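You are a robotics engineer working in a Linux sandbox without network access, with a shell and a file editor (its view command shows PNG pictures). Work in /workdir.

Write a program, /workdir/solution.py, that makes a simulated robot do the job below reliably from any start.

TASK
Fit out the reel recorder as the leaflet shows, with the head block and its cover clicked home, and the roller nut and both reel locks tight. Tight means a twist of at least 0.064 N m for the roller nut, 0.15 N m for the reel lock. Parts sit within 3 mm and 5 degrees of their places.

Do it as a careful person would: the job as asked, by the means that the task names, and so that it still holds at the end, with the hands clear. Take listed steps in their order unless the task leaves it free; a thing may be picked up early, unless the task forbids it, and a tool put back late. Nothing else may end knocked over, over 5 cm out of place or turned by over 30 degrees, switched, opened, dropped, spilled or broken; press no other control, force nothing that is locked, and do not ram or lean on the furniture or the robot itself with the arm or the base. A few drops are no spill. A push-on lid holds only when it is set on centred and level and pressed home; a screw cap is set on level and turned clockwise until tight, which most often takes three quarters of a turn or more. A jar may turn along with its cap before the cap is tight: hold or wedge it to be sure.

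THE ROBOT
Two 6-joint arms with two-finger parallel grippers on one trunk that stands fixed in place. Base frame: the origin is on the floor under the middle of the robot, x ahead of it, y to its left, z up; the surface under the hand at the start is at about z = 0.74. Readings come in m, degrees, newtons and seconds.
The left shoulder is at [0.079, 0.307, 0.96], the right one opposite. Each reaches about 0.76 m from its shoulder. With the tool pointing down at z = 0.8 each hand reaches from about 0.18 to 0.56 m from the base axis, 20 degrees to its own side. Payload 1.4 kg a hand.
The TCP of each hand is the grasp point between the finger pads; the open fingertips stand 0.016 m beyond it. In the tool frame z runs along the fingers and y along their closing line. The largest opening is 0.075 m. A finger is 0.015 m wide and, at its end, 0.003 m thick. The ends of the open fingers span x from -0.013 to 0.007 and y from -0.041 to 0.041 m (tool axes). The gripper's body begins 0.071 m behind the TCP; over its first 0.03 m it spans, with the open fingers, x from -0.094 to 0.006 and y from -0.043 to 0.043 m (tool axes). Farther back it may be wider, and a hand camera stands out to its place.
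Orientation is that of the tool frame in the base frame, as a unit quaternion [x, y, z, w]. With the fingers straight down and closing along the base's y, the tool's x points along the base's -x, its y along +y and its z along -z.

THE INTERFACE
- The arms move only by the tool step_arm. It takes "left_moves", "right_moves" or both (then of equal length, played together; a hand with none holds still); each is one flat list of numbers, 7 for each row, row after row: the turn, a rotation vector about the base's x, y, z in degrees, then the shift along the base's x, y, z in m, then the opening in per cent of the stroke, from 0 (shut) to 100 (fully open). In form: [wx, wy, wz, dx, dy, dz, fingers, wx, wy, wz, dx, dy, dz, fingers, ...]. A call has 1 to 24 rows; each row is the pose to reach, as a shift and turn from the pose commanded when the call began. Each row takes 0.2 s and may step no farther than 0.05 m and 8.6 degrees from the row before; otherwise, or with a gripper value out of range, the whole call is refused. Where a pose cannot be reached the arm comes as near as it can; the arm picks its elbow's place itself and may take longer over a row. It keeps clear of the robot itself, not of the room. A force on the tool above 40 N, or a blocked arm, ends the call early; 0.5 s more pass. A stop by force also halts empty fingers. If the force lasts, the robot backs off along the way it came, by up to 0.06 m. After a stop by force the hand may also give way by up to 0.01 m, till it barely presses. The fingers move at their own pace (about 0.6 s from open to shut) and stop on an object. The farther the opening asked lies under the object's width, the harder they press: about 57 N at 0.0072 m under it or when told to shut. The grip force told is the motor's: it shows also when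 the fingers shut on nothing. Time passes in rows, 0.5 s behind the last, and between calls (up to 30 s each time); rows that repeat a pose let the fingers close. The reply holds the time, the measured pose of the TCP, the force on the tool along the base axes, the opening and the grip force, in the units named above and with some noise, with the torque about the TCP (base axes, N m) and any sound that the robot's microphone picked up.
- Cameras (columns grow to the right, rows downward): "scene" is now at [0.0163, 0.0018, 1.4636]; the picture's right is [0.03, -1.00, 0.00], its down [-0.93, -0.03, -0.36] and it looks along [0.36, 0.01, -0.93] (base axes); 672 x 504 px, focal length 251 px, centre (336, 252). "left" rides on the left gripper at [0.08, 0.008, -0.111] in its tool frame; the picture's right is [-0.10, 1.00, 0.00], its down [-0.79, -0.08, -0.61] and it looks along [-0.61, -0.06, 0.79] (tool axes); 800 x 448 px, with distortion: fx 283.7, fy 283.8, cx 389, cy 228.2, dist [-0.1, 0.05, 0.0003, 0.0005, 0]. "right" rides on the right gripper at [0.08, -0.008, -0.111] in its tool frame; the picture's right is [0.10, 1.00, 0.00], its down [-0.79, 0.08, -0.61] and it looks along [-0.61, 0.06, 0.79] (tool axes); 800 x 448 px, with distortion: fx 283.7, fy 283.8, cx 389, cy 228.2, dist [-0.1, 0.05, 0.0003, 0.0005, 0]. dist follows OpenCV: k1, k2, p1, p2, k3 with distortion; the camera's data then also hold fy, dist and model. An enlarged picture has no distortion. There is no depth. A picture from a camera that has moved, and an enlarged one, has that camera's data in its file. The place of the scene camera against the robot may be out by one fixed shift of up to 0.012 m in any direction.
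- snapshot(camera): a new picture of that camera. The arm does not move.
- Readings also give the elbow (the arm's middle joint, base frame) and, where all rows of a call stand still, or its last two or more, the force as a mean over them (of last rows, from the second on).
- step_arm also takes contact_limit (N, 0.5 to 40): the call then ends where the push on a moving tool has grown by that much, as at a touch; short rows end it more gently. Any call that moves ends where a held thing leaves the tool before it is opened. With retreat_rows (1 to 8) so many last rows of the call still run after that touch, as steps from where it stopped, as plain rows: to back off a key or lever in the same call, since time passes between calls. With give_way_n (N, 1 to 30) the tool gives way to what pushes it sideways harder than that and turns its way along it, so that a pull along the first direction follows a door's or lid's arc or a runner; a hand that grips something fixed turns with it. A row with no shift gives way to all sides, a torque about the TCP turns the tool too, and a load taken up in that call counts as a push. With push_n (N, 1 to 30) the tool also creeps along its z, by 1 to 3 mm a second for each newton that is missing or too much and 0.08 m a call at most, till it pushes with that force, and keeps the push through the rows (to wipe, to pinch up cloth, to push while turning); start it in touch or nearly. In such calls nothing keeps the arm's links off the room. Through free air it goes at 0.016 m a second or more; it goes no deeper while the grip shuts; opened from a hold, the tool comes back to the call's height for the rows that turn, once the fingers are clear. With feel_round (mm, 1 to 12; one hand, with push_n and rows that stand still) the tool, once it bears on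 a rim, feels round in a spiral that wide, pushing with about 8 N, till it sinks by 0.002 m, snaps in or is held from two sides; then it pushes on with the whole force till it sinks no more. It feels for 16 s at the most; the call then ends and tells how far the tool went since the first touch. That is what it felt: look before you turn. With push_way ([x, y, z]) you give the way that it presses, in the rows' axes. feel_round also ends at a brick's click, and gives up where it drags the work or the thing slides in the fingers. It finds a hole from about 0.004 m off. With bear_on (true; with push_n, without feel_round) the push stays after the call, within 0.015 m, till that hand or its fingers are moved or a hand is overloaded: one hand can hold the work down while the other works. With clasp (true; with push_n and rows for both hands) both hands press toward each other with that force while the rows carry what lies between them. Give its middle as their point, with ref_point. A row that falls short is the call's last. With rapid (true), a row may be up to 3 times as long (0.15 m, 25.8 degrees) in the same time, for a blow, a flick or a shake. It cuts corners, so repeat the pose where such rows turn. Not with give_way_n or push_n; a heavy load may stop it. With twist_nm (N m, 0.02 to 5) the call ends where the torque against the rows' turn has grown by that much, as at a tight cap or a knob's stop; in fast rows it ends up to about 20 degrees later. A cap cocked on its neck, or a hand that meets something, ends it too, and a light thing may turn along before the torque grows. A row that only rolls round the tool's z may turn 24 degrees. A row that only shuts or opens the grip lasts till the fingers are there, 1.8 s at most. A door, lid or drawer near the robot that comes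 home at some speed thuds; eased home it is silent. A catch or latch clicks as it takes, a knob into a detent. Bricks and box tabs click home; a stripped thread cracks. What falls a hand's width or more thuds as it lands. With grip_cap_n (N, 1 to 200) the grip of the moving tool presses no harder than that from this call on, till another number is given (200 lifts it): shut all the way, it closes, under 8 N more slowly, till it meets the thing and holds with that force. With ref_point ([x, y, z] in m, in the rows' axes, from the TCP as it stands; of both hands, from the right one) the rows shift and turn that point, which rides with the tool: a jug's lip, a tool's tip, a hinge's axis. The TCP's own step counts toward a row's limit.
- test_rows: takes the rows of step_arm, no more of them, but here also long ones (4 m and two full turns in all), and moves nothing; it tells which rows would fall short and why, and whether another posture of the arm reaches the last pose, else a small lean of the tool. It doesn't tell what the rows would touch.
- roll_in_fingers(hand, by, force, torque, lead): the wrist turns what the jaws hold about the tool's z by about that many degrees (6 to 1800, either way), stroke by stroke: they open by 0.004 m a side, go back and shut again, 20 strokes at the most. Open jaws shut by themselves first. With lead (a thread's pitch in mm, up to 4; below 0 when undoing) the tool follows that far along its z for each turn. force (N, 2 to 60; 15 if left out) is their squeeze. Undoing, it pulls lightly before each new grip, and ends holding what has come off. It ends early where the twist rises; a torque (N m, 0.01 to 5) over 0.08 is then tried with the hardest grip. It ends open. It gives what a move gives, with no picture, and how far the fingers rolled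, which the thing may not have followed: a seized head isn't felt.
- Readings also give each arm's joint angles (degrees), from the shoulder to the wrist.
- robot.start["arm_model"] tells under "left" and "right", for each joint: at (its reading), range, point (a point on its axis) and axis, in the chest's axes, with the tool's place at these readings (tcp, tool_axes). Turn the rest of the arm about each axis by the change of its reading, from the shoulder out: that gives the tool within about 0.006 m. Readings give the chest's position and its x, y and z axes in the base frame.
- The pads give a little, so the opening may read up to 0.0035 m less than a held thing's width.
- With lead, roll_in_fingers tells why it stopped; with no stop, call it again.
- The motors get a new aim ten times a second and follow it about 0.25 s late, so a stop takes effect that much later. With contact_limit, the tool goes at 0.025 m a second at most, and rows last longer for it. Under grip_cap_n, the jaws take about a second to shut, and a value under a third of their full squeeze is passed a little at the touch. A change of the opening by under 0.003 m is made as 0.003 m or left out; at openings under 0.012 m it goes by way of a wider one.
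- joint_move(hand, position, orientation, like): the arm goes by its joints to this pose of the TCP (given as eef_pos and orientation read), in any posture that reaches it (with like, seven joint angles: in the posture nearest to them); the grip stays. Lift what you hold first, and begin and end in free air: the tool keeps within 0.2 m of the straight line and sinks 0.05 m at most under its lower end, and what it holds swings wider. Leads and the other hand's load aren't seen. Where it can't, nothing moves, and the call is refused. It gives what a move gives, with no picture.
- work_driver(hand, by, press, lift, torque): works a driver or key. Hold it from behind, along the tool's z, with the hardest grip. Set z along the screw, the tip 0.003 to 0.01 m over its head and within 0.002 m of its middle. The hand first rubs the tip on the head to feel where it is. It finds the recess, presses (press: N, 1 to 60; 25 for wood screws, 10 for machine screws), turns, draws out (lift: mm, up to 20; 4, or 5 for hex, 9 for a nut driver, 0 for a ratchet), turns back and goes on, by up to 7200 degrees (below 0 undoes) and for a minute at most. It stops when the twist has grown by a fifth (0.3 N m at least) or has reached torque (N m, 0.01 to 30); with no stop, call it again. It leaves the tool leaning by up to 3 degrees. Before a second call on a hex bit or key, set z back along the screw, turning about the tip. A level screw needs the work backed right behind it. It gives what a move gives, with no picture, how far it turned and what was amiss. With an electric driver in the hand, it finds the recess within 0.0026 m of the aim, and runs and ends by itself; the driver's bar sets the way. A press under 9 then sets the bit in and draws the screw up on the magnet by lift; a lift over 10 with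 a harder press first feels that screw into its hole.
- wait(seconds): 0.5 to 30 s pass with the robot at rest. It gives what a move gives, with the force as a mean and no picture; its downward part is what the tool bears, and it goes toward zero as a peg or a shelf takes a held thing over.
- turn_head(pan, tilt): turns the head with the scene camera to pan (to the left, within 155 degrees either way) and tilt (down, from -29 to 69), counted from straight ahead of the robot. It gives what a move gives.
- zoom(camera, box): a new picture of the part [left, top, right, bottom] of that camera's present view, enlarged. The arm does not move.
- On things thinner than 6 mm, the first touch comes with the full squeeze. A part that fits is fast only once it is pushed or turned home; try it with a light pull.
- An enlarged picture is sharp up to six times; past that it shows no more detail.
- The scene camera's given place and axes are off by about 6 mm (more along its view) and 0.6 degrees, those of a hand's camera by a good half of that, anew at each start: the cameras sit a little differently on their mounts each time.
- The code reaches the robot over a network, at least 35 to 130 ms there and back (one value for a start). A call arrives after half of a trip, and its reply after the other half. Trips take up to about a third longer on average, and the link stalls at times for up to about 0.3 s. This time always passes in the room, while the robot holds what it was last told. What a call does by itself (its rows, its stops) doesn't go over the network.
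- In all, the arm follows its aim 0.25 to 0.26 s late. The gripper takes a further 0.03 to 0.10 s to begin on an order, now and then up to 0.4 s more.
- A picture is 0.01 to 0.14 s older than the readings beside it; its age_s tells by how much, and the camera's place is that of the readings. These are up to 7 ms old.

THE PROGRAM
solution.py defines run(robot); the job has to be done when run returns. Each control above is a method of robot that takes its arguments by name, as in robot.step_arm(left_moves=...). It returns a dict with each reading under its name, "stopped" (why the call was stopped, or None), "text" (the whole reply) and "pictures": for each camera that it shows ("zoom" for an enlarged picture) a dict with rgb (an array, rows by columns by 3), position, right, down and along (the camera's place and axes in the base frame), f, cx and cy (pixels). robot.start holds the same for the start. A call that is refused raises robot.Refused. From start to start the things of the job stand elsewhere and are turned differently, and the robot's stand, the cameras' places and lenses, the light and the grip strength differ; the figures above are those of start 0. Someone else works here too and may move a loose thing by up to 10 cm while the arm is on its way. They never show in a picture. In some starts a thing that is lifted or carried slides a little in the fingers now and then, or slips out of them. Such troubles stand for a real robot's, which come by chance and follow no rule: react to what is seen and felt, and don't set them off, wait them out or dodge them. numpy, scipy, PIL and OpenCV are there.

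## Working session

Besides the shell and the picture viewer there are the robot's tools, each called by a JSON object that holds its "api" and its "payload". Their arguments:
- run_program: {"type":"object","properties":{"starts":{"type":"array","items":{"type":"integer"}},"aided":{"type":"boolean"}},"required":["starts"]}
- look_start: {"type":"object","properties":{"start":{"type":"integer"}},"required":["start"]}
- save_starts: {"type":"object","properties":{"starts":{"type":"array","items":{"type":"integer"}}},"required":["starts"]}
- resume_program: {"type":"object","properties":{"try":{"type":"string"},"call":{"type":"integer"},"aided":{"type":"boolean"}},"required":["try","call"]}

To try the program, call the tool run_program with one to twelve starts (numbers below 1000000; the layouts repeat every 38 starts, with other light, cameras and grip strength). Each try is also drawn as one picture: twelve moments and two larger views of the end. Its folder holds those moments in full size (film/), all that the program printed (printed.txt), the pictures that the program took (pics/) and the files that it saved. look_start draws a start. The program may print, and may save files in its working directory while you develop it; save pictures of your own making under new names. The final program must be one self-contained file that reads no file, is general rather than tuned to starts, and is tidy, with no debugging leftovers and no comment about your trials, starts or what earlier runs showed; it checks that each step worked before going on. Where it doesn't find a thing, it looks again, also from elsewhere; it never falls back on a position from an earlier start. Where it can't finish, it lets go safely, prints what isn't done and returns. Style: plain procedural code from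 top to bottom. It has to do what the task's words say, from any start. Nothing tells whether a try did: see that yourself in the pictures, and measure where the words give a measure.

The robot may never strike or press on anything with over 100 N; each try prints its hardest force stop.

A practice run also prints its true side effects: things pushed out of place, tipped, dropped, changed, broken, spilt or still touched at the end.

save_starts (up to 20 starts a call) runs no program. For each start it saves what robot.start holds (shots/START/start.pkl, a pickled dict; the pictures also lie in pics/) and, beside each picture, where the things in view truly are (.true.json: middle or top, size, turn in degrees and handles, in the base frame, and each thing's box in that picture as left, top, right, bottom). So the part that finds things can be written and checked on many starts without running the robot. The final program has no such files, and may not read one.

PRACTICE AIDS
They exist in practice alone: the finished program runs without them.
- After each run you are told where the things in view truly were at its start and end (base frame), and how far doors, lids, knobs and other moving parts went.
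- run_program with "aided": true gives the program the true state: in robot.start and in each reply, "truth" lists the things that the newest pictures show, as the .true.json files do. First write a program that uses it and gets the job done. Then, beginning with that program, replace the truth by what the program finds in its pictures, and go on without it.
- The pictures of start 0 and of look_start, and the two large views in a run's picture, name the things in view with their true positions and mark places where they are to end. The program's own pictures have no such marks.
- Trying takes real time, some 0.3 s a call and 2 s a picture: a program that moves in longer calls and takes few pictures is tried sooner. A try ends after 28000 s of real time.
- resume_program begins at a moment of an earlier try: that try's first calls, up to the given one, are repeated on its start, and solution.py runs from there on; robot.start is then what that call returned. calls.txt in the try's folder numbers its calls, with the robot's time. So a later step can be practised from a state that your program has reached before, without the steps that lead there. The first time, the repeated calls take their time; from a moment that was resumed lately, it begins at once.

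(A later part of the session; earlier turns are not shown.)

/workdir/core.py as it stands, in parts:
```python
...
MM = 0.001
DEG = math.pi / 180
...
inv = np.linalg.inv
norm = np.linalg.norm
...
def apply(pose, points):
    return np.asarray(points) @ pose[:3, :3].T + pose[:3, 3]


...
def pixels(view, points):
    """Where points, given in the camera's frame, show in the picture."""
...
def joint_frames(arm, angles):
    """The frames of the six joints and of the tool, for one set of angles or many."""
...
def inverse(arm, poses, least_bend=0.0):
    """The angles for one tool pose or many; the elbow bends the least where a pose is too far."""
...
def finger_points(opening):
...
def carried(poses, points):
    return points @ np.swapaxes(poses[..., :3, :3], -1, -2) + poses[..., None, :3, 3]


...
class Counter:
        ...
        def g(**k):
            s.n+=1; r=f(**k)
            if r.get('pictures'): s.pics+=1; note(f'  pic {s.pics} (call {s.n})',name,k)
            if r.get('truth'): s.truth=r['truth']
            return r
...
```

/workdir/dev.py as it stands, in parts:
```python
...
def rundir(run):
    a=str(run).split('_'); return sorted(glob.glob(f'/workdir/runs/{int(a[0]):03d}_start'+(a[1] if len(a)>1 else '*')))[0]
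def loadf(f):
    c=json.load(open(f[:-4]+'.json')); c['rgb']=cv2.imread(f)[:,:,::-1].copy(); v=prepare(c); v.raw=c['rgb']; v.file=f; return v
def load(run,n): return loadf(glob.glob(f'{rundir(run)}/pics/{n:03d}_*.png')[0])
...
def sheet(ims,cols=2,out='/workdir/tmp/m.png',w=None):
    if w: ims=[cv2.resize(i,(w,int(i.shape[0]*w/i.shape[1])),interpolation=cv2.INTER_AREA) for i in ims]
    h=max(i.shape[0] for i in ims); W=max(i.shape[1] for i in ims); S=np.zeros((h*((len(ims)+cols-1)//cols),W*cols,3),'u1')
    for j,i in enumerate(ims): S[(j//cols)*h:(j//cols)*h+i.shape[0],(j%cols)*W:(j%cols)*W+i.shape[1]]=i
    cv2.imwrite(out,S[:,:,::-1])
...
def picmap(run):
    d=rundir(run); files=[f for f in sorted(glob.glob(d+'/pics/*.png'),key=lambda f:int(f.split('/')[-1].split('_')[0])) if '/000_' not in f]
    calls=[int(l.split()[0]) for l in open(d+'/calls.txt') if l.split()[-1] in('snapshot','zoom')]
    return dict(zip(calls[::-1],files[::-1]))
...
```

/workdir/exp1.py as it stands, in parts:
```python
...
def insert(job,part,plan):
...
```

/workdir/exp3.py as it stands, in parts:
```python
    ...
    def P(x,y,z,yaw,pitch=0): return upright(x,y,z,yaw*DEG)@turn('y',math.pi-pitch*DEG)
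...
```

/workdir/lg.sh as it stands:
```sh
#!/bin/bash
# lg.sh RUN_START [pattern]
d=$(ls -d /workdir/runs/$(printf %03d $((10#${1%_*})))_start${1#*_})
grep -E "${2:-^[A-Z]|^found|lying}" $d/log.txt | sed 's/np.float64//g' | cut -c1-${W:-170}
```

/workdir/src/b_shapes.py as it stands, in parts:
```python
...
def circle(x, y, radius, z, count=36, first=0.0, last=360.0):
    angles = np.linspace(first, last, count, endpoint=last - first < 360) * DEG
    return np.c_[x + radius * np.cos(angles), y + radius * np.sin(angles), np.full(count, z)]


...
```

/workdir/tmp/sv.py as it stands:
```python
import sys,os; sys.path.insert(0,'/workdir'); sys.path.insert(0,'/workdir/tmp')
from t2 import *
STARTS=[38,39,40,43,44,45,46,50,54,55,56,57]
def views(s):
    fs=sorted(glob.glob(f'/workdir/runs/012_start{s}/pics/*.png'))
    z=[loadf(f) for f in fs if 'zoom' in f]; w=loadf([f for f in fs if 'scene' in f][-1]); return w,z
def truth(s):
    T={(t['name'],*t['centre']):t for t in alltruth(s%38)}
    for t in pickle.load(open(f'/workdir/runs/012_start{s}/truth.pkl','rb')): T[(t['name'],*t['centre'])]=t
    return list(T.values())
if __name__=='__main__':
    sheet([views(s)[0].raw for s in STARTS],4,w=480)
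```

```bash
cd /workdir && cat > tmp/pb4.py <<'EOF'
import sys; sys.path.insert(0,'/workdir')
from dev import *
data,arms=pickle.load(open('/workdir/tmp/pb.pkl','rb'))
D=[d for d in data if d[7] is not None]
mid=np.array([(d[6]+d[7])/2 for d in D]); side=np.array([d[0] for d in D])
q=np.array([inverse(arms[s],p) for s,p in zip(side,mid)])
def sdf_box(p,lo,hi):
    o=np.maximum(lo-p,p-hi); return norm(np.maximum(o,0),axis=-1)+np.minimum(o.max(-1),0)
def sdf_cyl(p,c,r,z0,z1):
    o=np.stack([norm(p[...,:2]-c[:,None,:2],axis=-1)-r,np.maximum(z0-p[...,2],p[...,2]-z1)],-1); return norm(np.maximum(o,0),axis=-1)+np.minimum(o.max(-1),0)
base=np.array([arms[s].base for s in side])
def unit(lo,hi,n=4):
    t=np.linspace(0,1,n); g=np.stack(np.meshgrid(t,t,t),-1).reshape(-1,3); g=g[((g==0)|(g==1)).any(1)]
    return (np.array(lo)+g*(np.array(hi)-np.array(lo)))*MM
F=np.array([carried(m,finger_points(d[5]*0.00075)) for m,d in zip(mid,D)])
def parts(v):
    xm,yh,zt,r,z0,z1,bx0,bx1,by,bz,cx0,cx1,cy,cz0,cz1,m=v
    out=[]
    for W in (carried(mid,unit((bx0,-by,-120),(bx1,by,bz))),carried(mid,unit((cx0,-cy,cz0),(cx1,cy,cz1))),F):
        out.append(sdf_box(W,np.array([-0.1,-yh*MM,0.5]),np.array([xm,yh,zt])*MM).min(1)); out.append(sdf_cyl(W,base,r*MM,z0*MM,z1*MM).min(1))
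    return np.array(out)*1000-m
v0=np.array([150,400,850,50,850,1000,-96,10,56,-69,60,108,28,-142,-88,25.])
res=least_squares(lambda v:np.r_[parts(v).min(0)/4,(v-v0)/30],v0,loss='soft_l1')
print(res.x.round(0)); P=parts(res.x); e=P.min(0); print(np.percentile(e,[0,1,5,25,50,75,90,95,99,100]).round(1)); print(np.bincount(P.argmin(0)))
for i in list(np.argsort(-e)[:15])+list(np.argsort(e)[:10]):
    d=D[i]; print(d[0],'xyz',mid[i][:3,3].round(3),'yaw %.0f pitch %.0f op %d'%d[3:6],P[:,i].round(),(q[i]/DEG).round())
EOF
python3 tmp/pb4.py
```

```text
[ 195.  469.  913.   98.  884. 1040.  -93.    0.   61.  -52.   95.   11.  -14. -126. -126.  -33.]
[-22.3 -13.   -8.4  -2.7   0.    2.7   6.5   9.6  24.6  24.6]
[264  29 127  36 241   6]
1 xyz [ 0.18 -0.32  0.92] yaw -8 pitch 0 op 100 [ 92.  62. 166.  39.  25.  59.] [ -9. -22. 122.  80.  -0.  -1.]
1 xyz [ 0.17 -0.37  0.92] yaw -22 pitch 0 op 100 [ 92.  59. 166.  39.  25.  53.] [-32. -22. 122.  80.  -0.  -9.]
1 xyz [ 0.18 -0.29  0.92] yaw -6 pitch 0 op 100 [ 92.  57. 166.  39.  25.  51.] [  2. -22. 122.  80.   0.   8.]
0 xyz [0.12 0.41 0.92] yaw 64 pitch 0 op 100 [ 92.  65. 166.  39.  25.  61.] [ 61. -21. 121.  79.  -0.  -3.]
0 xyz [0.2  0.29 0.92] yaw -7 pitch 0 op 60 [ 92.  69. 166.  39.  25.  62.] [ -3. -20. 121.  79.   0.   4.]
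1 xyz [ 0.12 -0.18  0.92] yaw 57 pitch 0 op 60 [ 92.  61. 166.  39.  25.  54.] [ 63. -21. 122.  80.   0.   6.]
0 xyz [0.12 0.18 0.92] yaw -58 pitch 0 op 40 [ 92.  67. 166.  39.  25.  60.] [-60. -20. 121.  79.  -0.  -2.]
1 xyz [ 0.17 -0.32  0.92] yaw 11 pitch 0 op 40 [ 92.  35. 166.  39.  25.  27.] [ -4. -27. 125.  82.  -0. -15.]
0 xyz [0.12 0.2  0.92] yaw -78 pitch 0 op 40 [ 92.  43. 166.  39.  25.  36.] [-66. -25. 124.  81.   0.  12.]
0 xyz [0.18 0.33 0.92] yaw 13 pitch 0 op 100 [ 92.  64. 166.  39.  25.  61.] [ 13. -21. 122.  80.   0.   0.]
0 xyz [0.12 0.19 0.92] yaw -67 pitch 0 op 40 [ 92.  60. 166.  39.  25.  53.] [-61. -22. 122.  80.   0.   6.]
0 xyz [0.14 0.01 0.92] yaw 4 pitch 35 op 100 [ 82. 167.  88. 216.  24. 169.] [-87.   7.  99.  75. -35. -91.]
1 xyz [ 0.2  -0.35  0.92] yaw -32 pitch 10 op 100 [ 91.  66. 147.  20.  24.  71.] [-22. -25. 123.  72.   2.  10.]
0 xyz [0.2  0.22 0.92] yaw -15 pitch 10 op 100 [ 91.  64. 147.  20.  24.  68.] [-28. -26. 123.  73.  -2. -13.]
0 xyz [0.2  0.38 0.92] yaw 25 pitch 10 op 100 [ 91.  77. 147.  20.  24.  85.] [ 27. -23. 122.  71.   1.   3.]
0 xyz [0.2  0.29 0.87] yaw -23 pitch 10 op 100 [ 41.  49.  97. -22.  14.  54.] [ -4. -25. 135.  61.   3.  19.]
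0 xyz [0.2  0.28 0.87] yaw 26 pitch 35 op 100 [ 32. -19.  38.  -2.   2.  14.] [-29. -51. 147.  62. -28. -50.]
0 xyz [0.14 0.43 0.87] yaw 32 pitch 0 op 40 [ 42.  73. 116.  -1. -16.  69.] [ 51. -12. 127.  65.   0.  19.]
1 xyz [ 0.2  -0.3   0.87] yaw -56 pitch 35 op 60 [ 32. -15.  38.  31.   2.  13.] [ 25. -37. 142.  69.  34.  79.]
0 xyz [0.21 0.43 0.77] yaw -11 pitch 35 op 40 [-14.  54.  -5.  87.  12. 126.] [ 56.   2. 149.  13.  32.  62.]
1 xyz [ 0.21 -0.3   0.83] yaw -47 pitch 35 op 100 [ -8.  -2.  -2.  30. -13.  50.] [ 18. -33. 151.  45.  31.  61.]
1 xyz [ 0.23 -0.26  0.76] yaw 62 pitch 20 op 60 [-11.  49. -13.  63.  12. 120.] [  9.   2. 151.  14. -16. -51.]
0 xyz [0.17 0.06 0.87] yaw -28 pitch 35 op 100 [ 32. 107.  38.  90. -13. 137.] [-73. -12. 131.  36. -24. -40.]
0 xyz [0.24 0.36 0.8 ] yaw 124 pitch 10 op 60 [-13.  59.  90. 128.  15.  81.] [  21.   -1.  136.   47.  -10. -103.]
1 xyz [ 0.23 -0.05  0.8 ] yaw 112 pitch 10 op 40 [-13. 176.  73. 180.  18. 202.] [ 57.  20. 110.  44.  -8. -54.]
```

View /workdir/runs/014_start54/film.png

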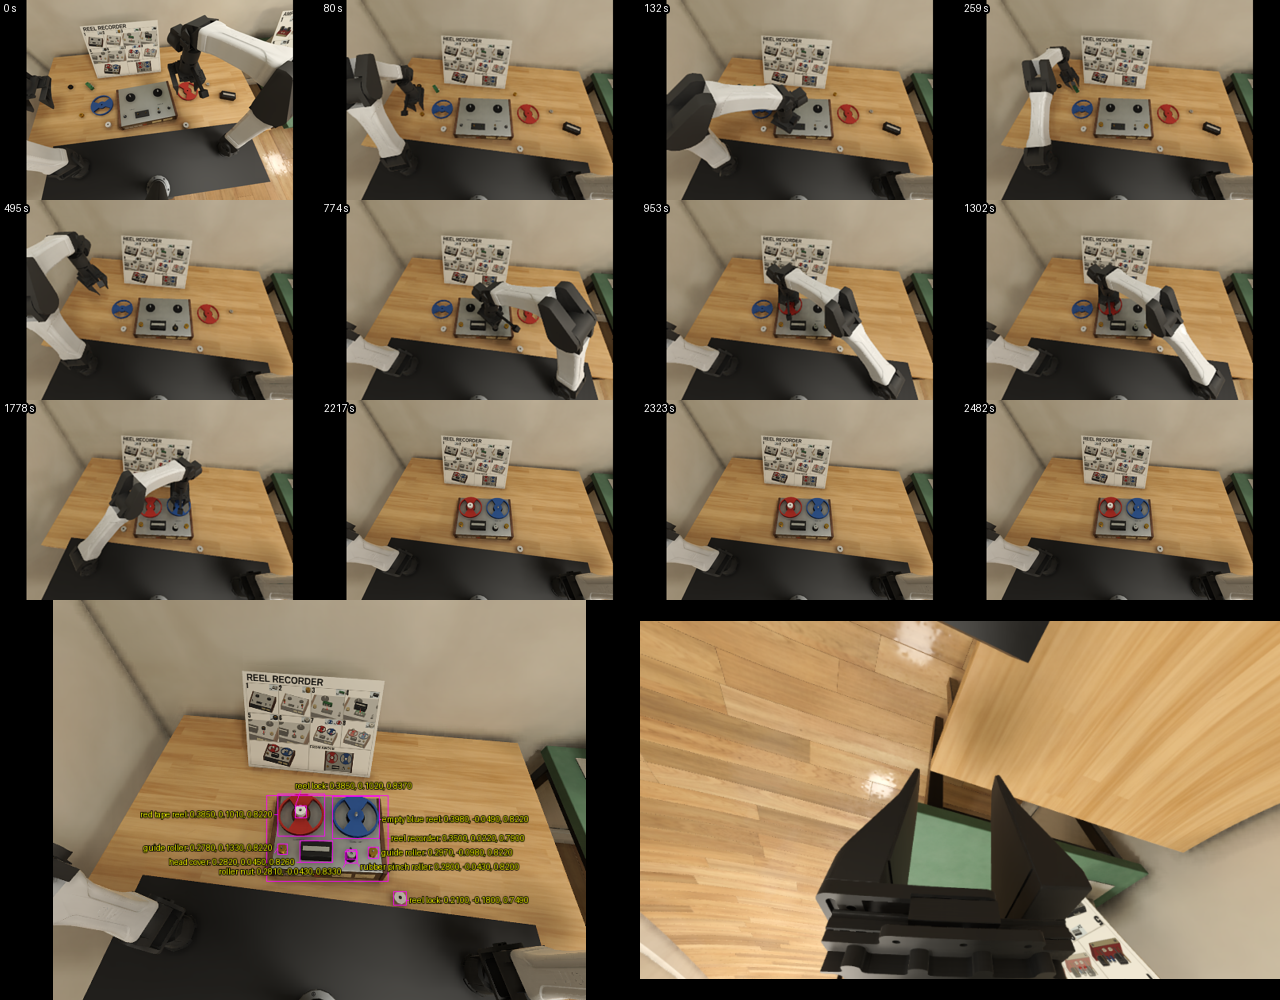

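```bash
cd /workdir && sed -i 's#^res=least_squares.*#res=least_squares(lambda v:np.r_[parts(v).min(0)/4,(v-v0)/np.r_[[30]*6,[4]*9,0.1]],v0,loss="cauchy")#; s/-142,-88,25.\]/-142,-88,20.]/' tmp/pb4.py && python3 tmp/pb4.py
```

```text
[ 143.  424.  863.   50.  850.  407.  -93.    2.   61.  -53.   60.   92.  -18. -129. -129.   20.]
[-20.5 -14.2  -8.3  -2.4   0.4   4.1  21.   25.9  58.8  89.1]
[275   0 127   0 301]
0 xyz [0.26 0.24 0.92] yaw -28 pitch 35 op 40 [ 93. 547.  89. 546.  89. 500.] [-12. -39. 134.  51.   9.  13.]
1 xyz [ 0.26 -0.32  0.92] yaw -29 pitch 35 op 100 [ 93. 543.  89. 546.  81. 495.] [  5. -39. 133.  55.  19.  29.]
1 xyz [ 0.27 -0.29  0.87] yaw 5 pitch 20 op 60 [ 92. 509.  76. 533.  87. 452.] [  3. -19. 132.  47.  -1.  -2.]
1 xyz [ 0.26 -0.25  0.87] yaw 10 pitch 20 op 60 [ 78. 508.  76. 533.  74. 451.] [ 15. -20. 133.  48.   2.   5.]
0 xyz [0.23 0.27 0.92] yaw -22 pitch 20 op 40 [ 97. 552. 126. 583.  73. 492.] [-10. -30. 126.  64.   4.  11.]
1 xyz [ 0.23 -0.25  0.92] yaw 24 pitch 20 op 100 [ 96. 553. 126. 583.  65. 493.] [ 16. -29. 126.  63.  -3.  -8.]
0 xyz [0.15 0.5  0.92] yaw 60 pitch 35 op 40 [ 86. 552.  89. 546.  64. 506.] [ 66. -35. 133.  47.   3.   5.]
0 xyz [0.23 0.17 0.92] yaw -41 pitch 35 op 100 [ 83. 551.  89. 546.  59. 505.] [-35. -36. 133.  48.   4.   5.]
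0 xyz [0.23 0.19 0.92] yaw -41 pitch 35 op 100 [ 83. 549.  89. 546.  59. 501.] [-29. -38. 134.  50.   7.  10.]
0 xyz [0.23 0.27 0.83] yaw -7 pitch 0 op 100 [ 55. 469.  76. 533.  49. 403.] [ -9.  -2. 129.  53.  -0.  -3.]
1 xyz [ 0.23 -0.26  0.87] yaw 24 pitch 10 op 40 [ 55. 505.  98. 554.  47. 441.] [ 14. -18. 131.  58.  -2. -10.]
0 xyz [0.23 0.28 0.83] yaw -11 pitch 0 op 100 [ 51. 469.  76. 533.  45. 402.] [ -7.  -2. 130.  53.   0.   4.]
0 xyz [0.21 0.26 0.87] yaw -2 pitch 0 op 40 [ 70. 506. 116. 572.  44. 439.] [-12.  -9. 125.  64.  -0. -10.]
0 xyz [0.12 0.48 0.92] yaw 74 pitch 20 op 40 [ 90. 554. 126. 583.  44. 495.] [ 73. -28. 125.  63.  -0.  -1.]
1 xyz [ 0.15 -0.46  0.92] yaw -67 pitch 20 op 100 [ 88. 553. 126. 583.  42. 494.] [-58. -29. 126.  63.   3.   8.]
0 xyz [0.2  0.44 0.76] yaw -1 pitch 20 op 40 [-12. 387. -20. 424.   7. 336.] [ 50.   7. 146.  15.  15.  49.]
0 xyz [0.23 0.5  0.76] yaw 31 pitch 10 op 40 [ 64. 419. -17. 449.  71. 366.] [ 49.  21. 124.  25.   3.  18.]
1 xyz [ 0.23 -0.26  0.76] yaw 62 pitch 20 op 60 [-11. 382. -17. 422.  11. 326.] [  9.   2. 151.  14. -16. -51.]
0 xyz [0.21 0.43 0.77] yaw -11 pitch 35 op 40 [-16. 394.  -9. 405.  11. 354.] [ 56.   2. 149.  13.  32.  62.]
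0 xyz [0.14 0.43 0.87] yaw 32 pitch 0 op 40 [ 40. 503. 116. 572. -16. 437.] [ 51. -12. 127.  65.   0.  19.]
0 xyz [0.17 0.42 0.83] yaw 65 pitch 0 op 60 [  1. 468.  76. 532. -16. 400.] [ 53.  -3. 130.  53.  -0. -12.]
1 xyz [ 0.24 -0.17  0.76] yaw 57 pitch 35 op 100 [ -8. 390. -16. 382.  13. 351.] [ 27.   9. 155. -14. -17. -25.]
1 xyz [ 0.21 -0.3   0.83] yaw -47 pitch 35 op 100 [-10. 447.  -1. 458. -14. 395.] [ 18. -33. 151.  45.  31.  61.]
1 xyz [ 0.14 -0.43  0.8 ] yaw -53 pitch 0 op 100 [-13. 437.  46. 502.  -2. 370.] [-59.   1. 136.  43.  -0.  -6.]
1 xyz [ 0.23 -0.05  0.8 ] yaw 112 pitch 10 op 40 [-13. 466.  98. 519.  17. 425.] [ 57.  20. 110.  44.  -8. -54.]
```

```bash
cd /workdir && cat > tmp/pb5.py <<'EOF'
exec(open('/workdir/tmp/pb4.py').read().split('def parts')[0])
fr=np.array([np.array(joint_frames(arms[s],a)) for s,a in zip(side,q)])
sh,el=fr[:,1,:3,3],fr[:,2,:3,3]
def sdf_cap(p,a,b):
    ab=(b-a)[:,None]; t=np.clip(((p-a[:,None])*ab).sum(-1)/(ab*ab).sum(-1),0,1); return norm(p-a[:,None]-t[...,None]*ab,axis=-1)
Wb=carried(mid,unit((-96,-56,-120),(10,56,-69))); 
def parts(v):
    xm,yh,zt,r,z1,ru,bx0,bx1,by,bz,cx0,cx1,cy,cz0,cz1=v
    out=[]
    for W in (carried(mid,unit((bx0,-by,-120),(bx1,by,bz))),carried(mid,unit((cx0,-cy,cz0),(cx1,cy,cz1))),F):
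        out.append(sdf_box(W,np.array([-0.1,-yh*MM,0.5]),np.array([xm,yh,zt])*MM).min(1)); out.append(sdf_cyl(W,base,r*MM,0.8,z1*MM).min(1)); out.append(sdf_cap(W,sh,el).min(1)-ru*MM)
    return np.array(out)*1000
v0=np.array([163,440,870,60,1000,50,-96,10,56,-69,60,108,28,-142,-88.])
res=least_squares(lambda v:np.r_[parts(v).min(0)/4,(v-v0)/np.r_[[10]*6,[3]*9]],v0,loss='soft_l1')
print(res.x.round(0)); P=parts(res.x); e=P.min(0); print(np.percentile(e,[0,1,5,25,50,75,90,95,99,100]).round(1)); print(np.bincount(P.argmin(0)))
for k in range(9):
    s=P.argmin(0)==k
    if s.any(): print(k,s.sum(),np.percentile(e[s],[0,10,50,90,100]).round())
for i in list(np.argsort(-e)[:12])+list(np.argsort(e)[:6]):
    d=D[i]; print(d[0],'xyz',mid[i][:3,3].round(3),'yaw %.0f pitch %.0f op %d'%d[3:6],P[:,i].round(),(q[i]/DEG).round())
EOF
python3 tmp/pb5.py
```

```text
[ 163.  437.  878.   51. 1001.   49.  -94.    1.   61.  -60.   60.   92.   14. -131. -125.]
[-17.5 -12.8  -8.3  -3.2  -0.2   2.6   6.3   8.7  17.2  25.4]
[240   2  25 116  10  46 257   0   7]
0 240 [-17.  -5.  -0.   4.  13.]
1 2 [1. 1. 3. 4. 4.]
2 25 [-17.  -4.   1.   5.  10.]
3 116 [-14.  -7.   0.   7.  10.]
4 10 [-5. -4. -2.  6.  6.]
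5 46 [-14.  -9.  -1.   6.   9.]
6 257 [-16.  -7.  -0.   9.  25.]
8 7 [-6. -4.  1.  4.  6.]
0 xyz [0.14 0.01 0.92] yaw 4 pitch 35 op 100 [ 90. 183. 154.  91. 237. 214.  25. 184. 165.] [-87.   7.  99.  75. -35. -91.]
0 xyz [0.2  0.21 0.87] yaw -87 pitch 0 op 40 [ 51.  76.  58. 119.  75.  66.  19.  88.  76.] [-43. -10. 126.  64.   0.  44.]
0 xyz [0.2  0.1  0.87] yaw -94 pitch 10 op 40 [ 50. 142. 123. 105. 111.  95.  19. 159. 145.] [-56.  -0. 116.  56.   6.  38.]
1 xyz [0.2  0.05 0.87] yaw 103 pitch 35 op 40 [ 40. 233. 208.  73. 205. 189.  19. 275. 261.] [ 61.  12. 107.  33. -22. -36.]
1 xyz [ 0.2  -0.26  0.87] yaw -67 pitch 0 op 40 [ 51.  39.  22. 117.  89.  80.  19.  61.  52.] [ -1. -20. 133.  67.   0.  66.]
0 xyz [ 0.2  -0.07  0.87] yaw -94 pitch 35 op 40 [ 40. 253. 226.  56. 206. 189.  18. 295. 280.] [-64.  13. 106.  30.  17.  26.]
0 xyz [0.2  0.35 0.87] yaw -80 pitch 10 op 40 [ 50.  40.  22. 101. 121. 108.  18.  68.  55.] [ 13. -23. 134.  70.  10.  93.]
0 xyz [0.2  0.27 0.87] yaw 73 pitch 10 op 40 [50. 36. 19. 99. 98. 86. 17. 59. 50.] [ -6. -25. 134.  68. -10. -79.]
0 xyz [ 0.2  -0.08  0.87] yaw -85 pitch 20 op 40 [ 47. 305. 246.  79. 229. 185.  17. 327. 294.] [-69.  25.  85.  50.   6.  15.]
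0 xyz [0.2  0.12 0.87] yaw -90 pitch 35 op 40 [ 40.  86.  69.  50.  83.  72.  16. 128. 119.] [-39. -20. 136.  41.  26.  45.]
0 xyz [ 0.2  -0.04  0.87] yaw -82 pitch 20 op 40 [ 47. 263. 227.  78. 186. 158.  16. 285. 266.] [-66.  17.  97.  47.   5.  15.]
0 xyz [0.2  0.21 0.87] yaw -121 pitch 20 op 40 [ 47.  58.  40. 120. 134. 118.  16.  84.  74.] [-26. -18. 130.  70.  20.  95.]
1 xyz [ 0.2  -0.3   0.87] yaw -56 pitch 35 op 60 [ 40.   0. -17.  41.  56.  44.   1.  28.  32.] [ 25. -37. 142.  69.  34.  79.]
0 xyz [0.21 0.43 0.77] yaw -11 pitch 35 op 40 [-17.  62.  82.   2.  92. 122.  11. 101. 153.] [ 56.   2. 149.  13.  32.  62.]
0 xyz [0.2  0.28 0.87] yaw 26 pitch 35 op 100 [ 40.  -5. -17.  41.  13.   6.   2.  29.  36.] [-29. -51. 147.  62. -28. -50.]
0 xyz [0.14 0.43 0.87] yaw 32 pitch 0 op 40 [ 51.  88.  71. 117.  16.   6. -16.  84.  72.] [ 51. -12. 127.  65.   0.  19.]
0 xyz [0.2  0.29 0.87] yaw -23 pitch 10 op 100 [ 51.  63.  50.  99.  -6. -14.  16.  69.  60.] [ -4. -25. 135.  61.   3.  19.]
1 xyz [ 0.23 -0.26  0.76] yaw 62 pitch 20 op 60 [-11.  46.  71. -14.  63.  92.  11.  70. 140.] [  9.   2. 151.  14. -16. -51.]
```

```bash
cd /workdir && W=200 ./lg.sh 14_54 'bearings' | head -5; grep -B1 -m3 bearings runs/014_start54/log.txt | cut -c1-150; W=400 ./lg.sh 14_54 'stroke False' | head -4; grep -m2 -A3 'twist' runs/014_start54/log.txt | cut -c1-100 | head -3; grep -B2 -A4 -m1 'stroke False' runs/014_start54/log.txt | cut -c1-520; cat tmp/t3.py
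```

```text
[1504 t2109 l bearings0] p [116.29 516.34 989.69] lag [ 0.06 -0.06  0.02  0.09  0.07 -0.09] F [0.1, 0.9, -0.1] op 50.6  
[1508 t2117 r bearings0] p [ 213.65 -190.75  813.61] lag [ 0.   -0.03 -0.    0.31  0.    0.19] F [0.6, -0.8, -0.4] op 47.2  
[1534 t2158 r bearings0] p [ 125.37 -517.65 1020.09] lag [-0.08  0.03 -0.01  0.09 -0.02  0.  ] F [0.6, 0.8, 0.0] op 47.6  
[1551 t2171 r bearings0] p [ 213.03 -189.76  813.27] lag [-0.09 -0.03 -0.31  0.49  0.    0.18] F [-0.2, -0.3, -1.1] op 47.6  
[1577 t2211 r bearings0] p [ 227.72 -199.53 1074.64] lag [ 0.03 -0.05 -0.1   0.05  0.09 -0.5 ] F [-0.1, 0.3, 0.6] op 46.8  
[1503 t2108 l send21] p [116.2  515.84 989.89] lag [ 0.69 -1.41  1.    0.91  0.64  1.18] F [2.8, 5.1, 2.7] op 50.6  
[1504 t2109 l bearings0] p [116.29 516.34 989.69] lag [ 0.06 -0.06  0.02  0.09  0.07 -0.09] F [0.1, 0.9, -0.1] op 50.6  
--
[1507 t2116 r send14] p [ 212.66 -191.56  813.9 ] lag [ 3.2   1.06  1.34 -1.9   0.92 -1.6 ] F [0.9, -0.8, 3.1] op 47.2  right hand out of reach, appro
[1508 t2117 r bearings0] p [ 213.65 -190.75  813.61] lag [ 0.   -0.03 -0.    0.31  0.    0.19] F [0.6, -0.8, -0.4] op 47.2  
--
[1533 t2158 r send12] p [ 125.06 -517.44 1020.09] lag [-0.68 -0.53  7.3  -5.7   0.34 -7.08] F [-0.5, 5.5, -4.8] op 47.6  
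[1534 t2158 r bearings0] p [ 125.37 -517.65 1020.09] lag [-0.08  0.03 -0.01  0.09 -0.02  0.  ] F [0.6, 0.8, 0.0] op 47.6  
  stroke False turned 188 total 2182 [-0.16, 0.11, -0.2] stopped in row 14 (right hand): the torque grew by the amount asked; the commanded pose is now the measured one
  stroke False turned 11 total 2193 [0.17, -0.23, -0.17] stopped in row 4 (right hand): the torque grew by the amount asked; the commanded pose is now the measured one
  stroke False turned 28 total 2166 [-0.25, -0.18, -0.3] stopped in row 6 (left hand): the torque grew by the amount asked; the commanded pose is now the measured one
  stroke False turned 7 total 2173 [-0.13, -0.35, -0.29] stopped in row 4 (left hand): the torque grew by the amount asked; the commanded pose is now the measured one
[438 t572 r send16] p [280.36 -48.86 853.2 ] lag [-0.27  1.18 -0.32 -0.15  0.41  1.55] F [-5.1, -4.8
[439 t577 r send16] p [280.9  -48.   852.56] lag [-0.15 -0.63  0.62 -0.52  0.37  0.75] F [2.3, 2.9, 
  stroke True turned 198 total 198 [0.04, -0.09, 0.06] None
[510 t796 r send16] p [279.67 -48.65 847.33] lag [-0.26  1.19 -0.43 -0.08 -0.04  1.74] F [-4.2, -4.9, 0.4] op 20.0 {'twist_nm': 0.096} 
[511 t802 r send16] p [280.78 -48.54 846.65] lag [-0.23 -1.98  2.44 -0.64 -0.43 12.15] F [-3.9, -1.4, -0.3] op 19.2 {'twist_nm': 0.096} stopped in row 14 (right hand): the torque grew by the amount asked; the commanded pose is now the measured one
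  stroke False turned 188 total 2182 [-0.16, 0.11, -0.2] stopped in row 14 (right hand): the torque grew by the amount asked; the commanded pose is now the measured one
[512 t803 r send3] p [280.89 -48.24 846.65] lag [-0.05  0.01 -0.    0.13 -0.04  0.29] F [-0.3, -0.1, -1.1] op 34.2  
[513 t807 r send15] p [278.86 -44.6  849.42] lag [-0.03 -1.61  1.2  -1.04 -0.54 -0.71] F [4.7, 4.3, -0.4] op 34.2  
[514 t810 r send15] p [281.36 -44.61 849.3 ] lag [ 0.09 -0.94  0.37 -0.46 -0.58  1.25] F [2.3, 4.2, -0.6] op 34.2  
[515 t812 r send5] p [282.75 -46.02 848.62] lag [-0.26  1.16 -1.03  0.56  0.45  2.53] F [-2.6, -3.6, 0.8] op 34.2  
from sv import *
import core
core.note=lambda *a:None
def leaflet_of(i):
    f=f'/workdir/tmp/leaf{i}.npy'
    if os.path.exists(f): return np.load(f)
    if i+38 in STARTS: w=views(i+38)[0]
    else: w=prepare(pickle.load(open(f'/workdir/shots/{i}/start.pkl','rb'))['pictures']['scene'])
    rec=[t for t in alltruth(i) if t['name']=='reel recorder'][0]; R=upright(*rec['centre'][:2],0.81,rec['yaw']*DEG)
    fit=refine([w],DECK,inv(w.pose)@R,[.02]*3+[.01,.01,.05],(),(10,8,6,4,2.5,1.5,1))
    if fit.share>0.6: w.pose=shift(*(R-w.pose@fit.pose)[:3,3])@w.pose
    L=find_leaflet(SimpleNamespace(table=0.74,recorder=R),w)
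    if L is not None: np.save(f,L)
    return L
def job_of(i):
    s=pickle.load(open(f'/workdir/shots/{i}/start.pkl','rb')); job=aided_job(None,s,truth(i+38) if i+38 in STARTS else alltruth(i)); L=leaflet_of(i)
    if L is not None: job.leaflet=L
    else: print('no leaflet',i)
    return job
if __name__=='__main__':
  for i in range(20):
    job=job_of(i); o=[]; t=time.time()
    for p in job.parts:
        if p.pose is None: continue
        txt=p.name.split()[-1 if p.name[0] in 'hr' and p.name!='red reel' else 0][:3]
        for k in range(3):
            pl=plan_move(job,p); txt+=f" {pl.arm.hand[0]}{pl.hold.pitch/DEG:.0f}:{pl.cost:.0f}"
            if pl.cost>30:
                a=min(job.arms,key=lambda a:norm(p.pose[:2,3]-a.base[:2])); d=p.pose[:2,3]-a.base[:2]; txt+=f"(r{norm(d):.3f} a{wrap(heading(p.pose)-math.atan2(d[1],d[0]),math.pi)/DEG:.0f})"
            if pl.stop is None: break
            p.pose=pl.stop; txt+='>'
        p.pose=job.recorder@p.seat; p.seated=True; o.append(txt)
    print(i,tw(job.leaflet)[[0,1]].round(),'|'.join(o),round(time.time()-t,1))
  a=job.arms[0]; print(a.lengths,a.tip,a.limits/DEG,a.base)
```

```bash
cd /workdir && cat > tmp/pl.py <<'EOF'
import sys; sys.path.insert(0,'/workdir')
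from dev import *
m=picmap('14_54'); cs=[c for c in sorted(m) if 1500<c<1600 and 'zoom' not in m[c]]
print([(c,m[c][-12:]) for c in cs])
ims=[]
for f in [rundir('14_54')+'/pics/000_right.png',rundir('14_54')+'/pics/000_scene.png']+[m[c] for c in cs[:2]]:
    v=loadf(f); im=v.raw.copy()
    for (xm,yh,z),col in (((144,400,922),(255,0,0)),((158,440,863),(0,255,0)),((165,455,840),(0,128,255))):
        P=np.vstack([np.linspace((xm,-yh,z),(xm,yh,z),200),np.linspace((xm,-yh,z),(0,-yh,z),40),np.linspace((xm,yh,z),(0,yh,z),40)])*MM
        S=apply(inv(v.pose),P); ok=(S[:,2]>0.02)&(norm(S[:,:2],axis=1)<1.7*S[:,2])
        for u in pixels(v,S[ok]): cv2.circle(im,(int(u[0]),int(u[1])),1,col,-1)
    ims.append(im)
sheet(ims,2)
EOF
python3 tmp/pl.py
```

```text
[(1501, '570_left.png'), (1511, '80_right.png'), (1522, '91_right.png'), (1536, '05_scene.png'), (1554, '23_right.png'), (1565, '34_right.png'), (1579, '48_scene.png'), (1597, '66_right.png')]
```

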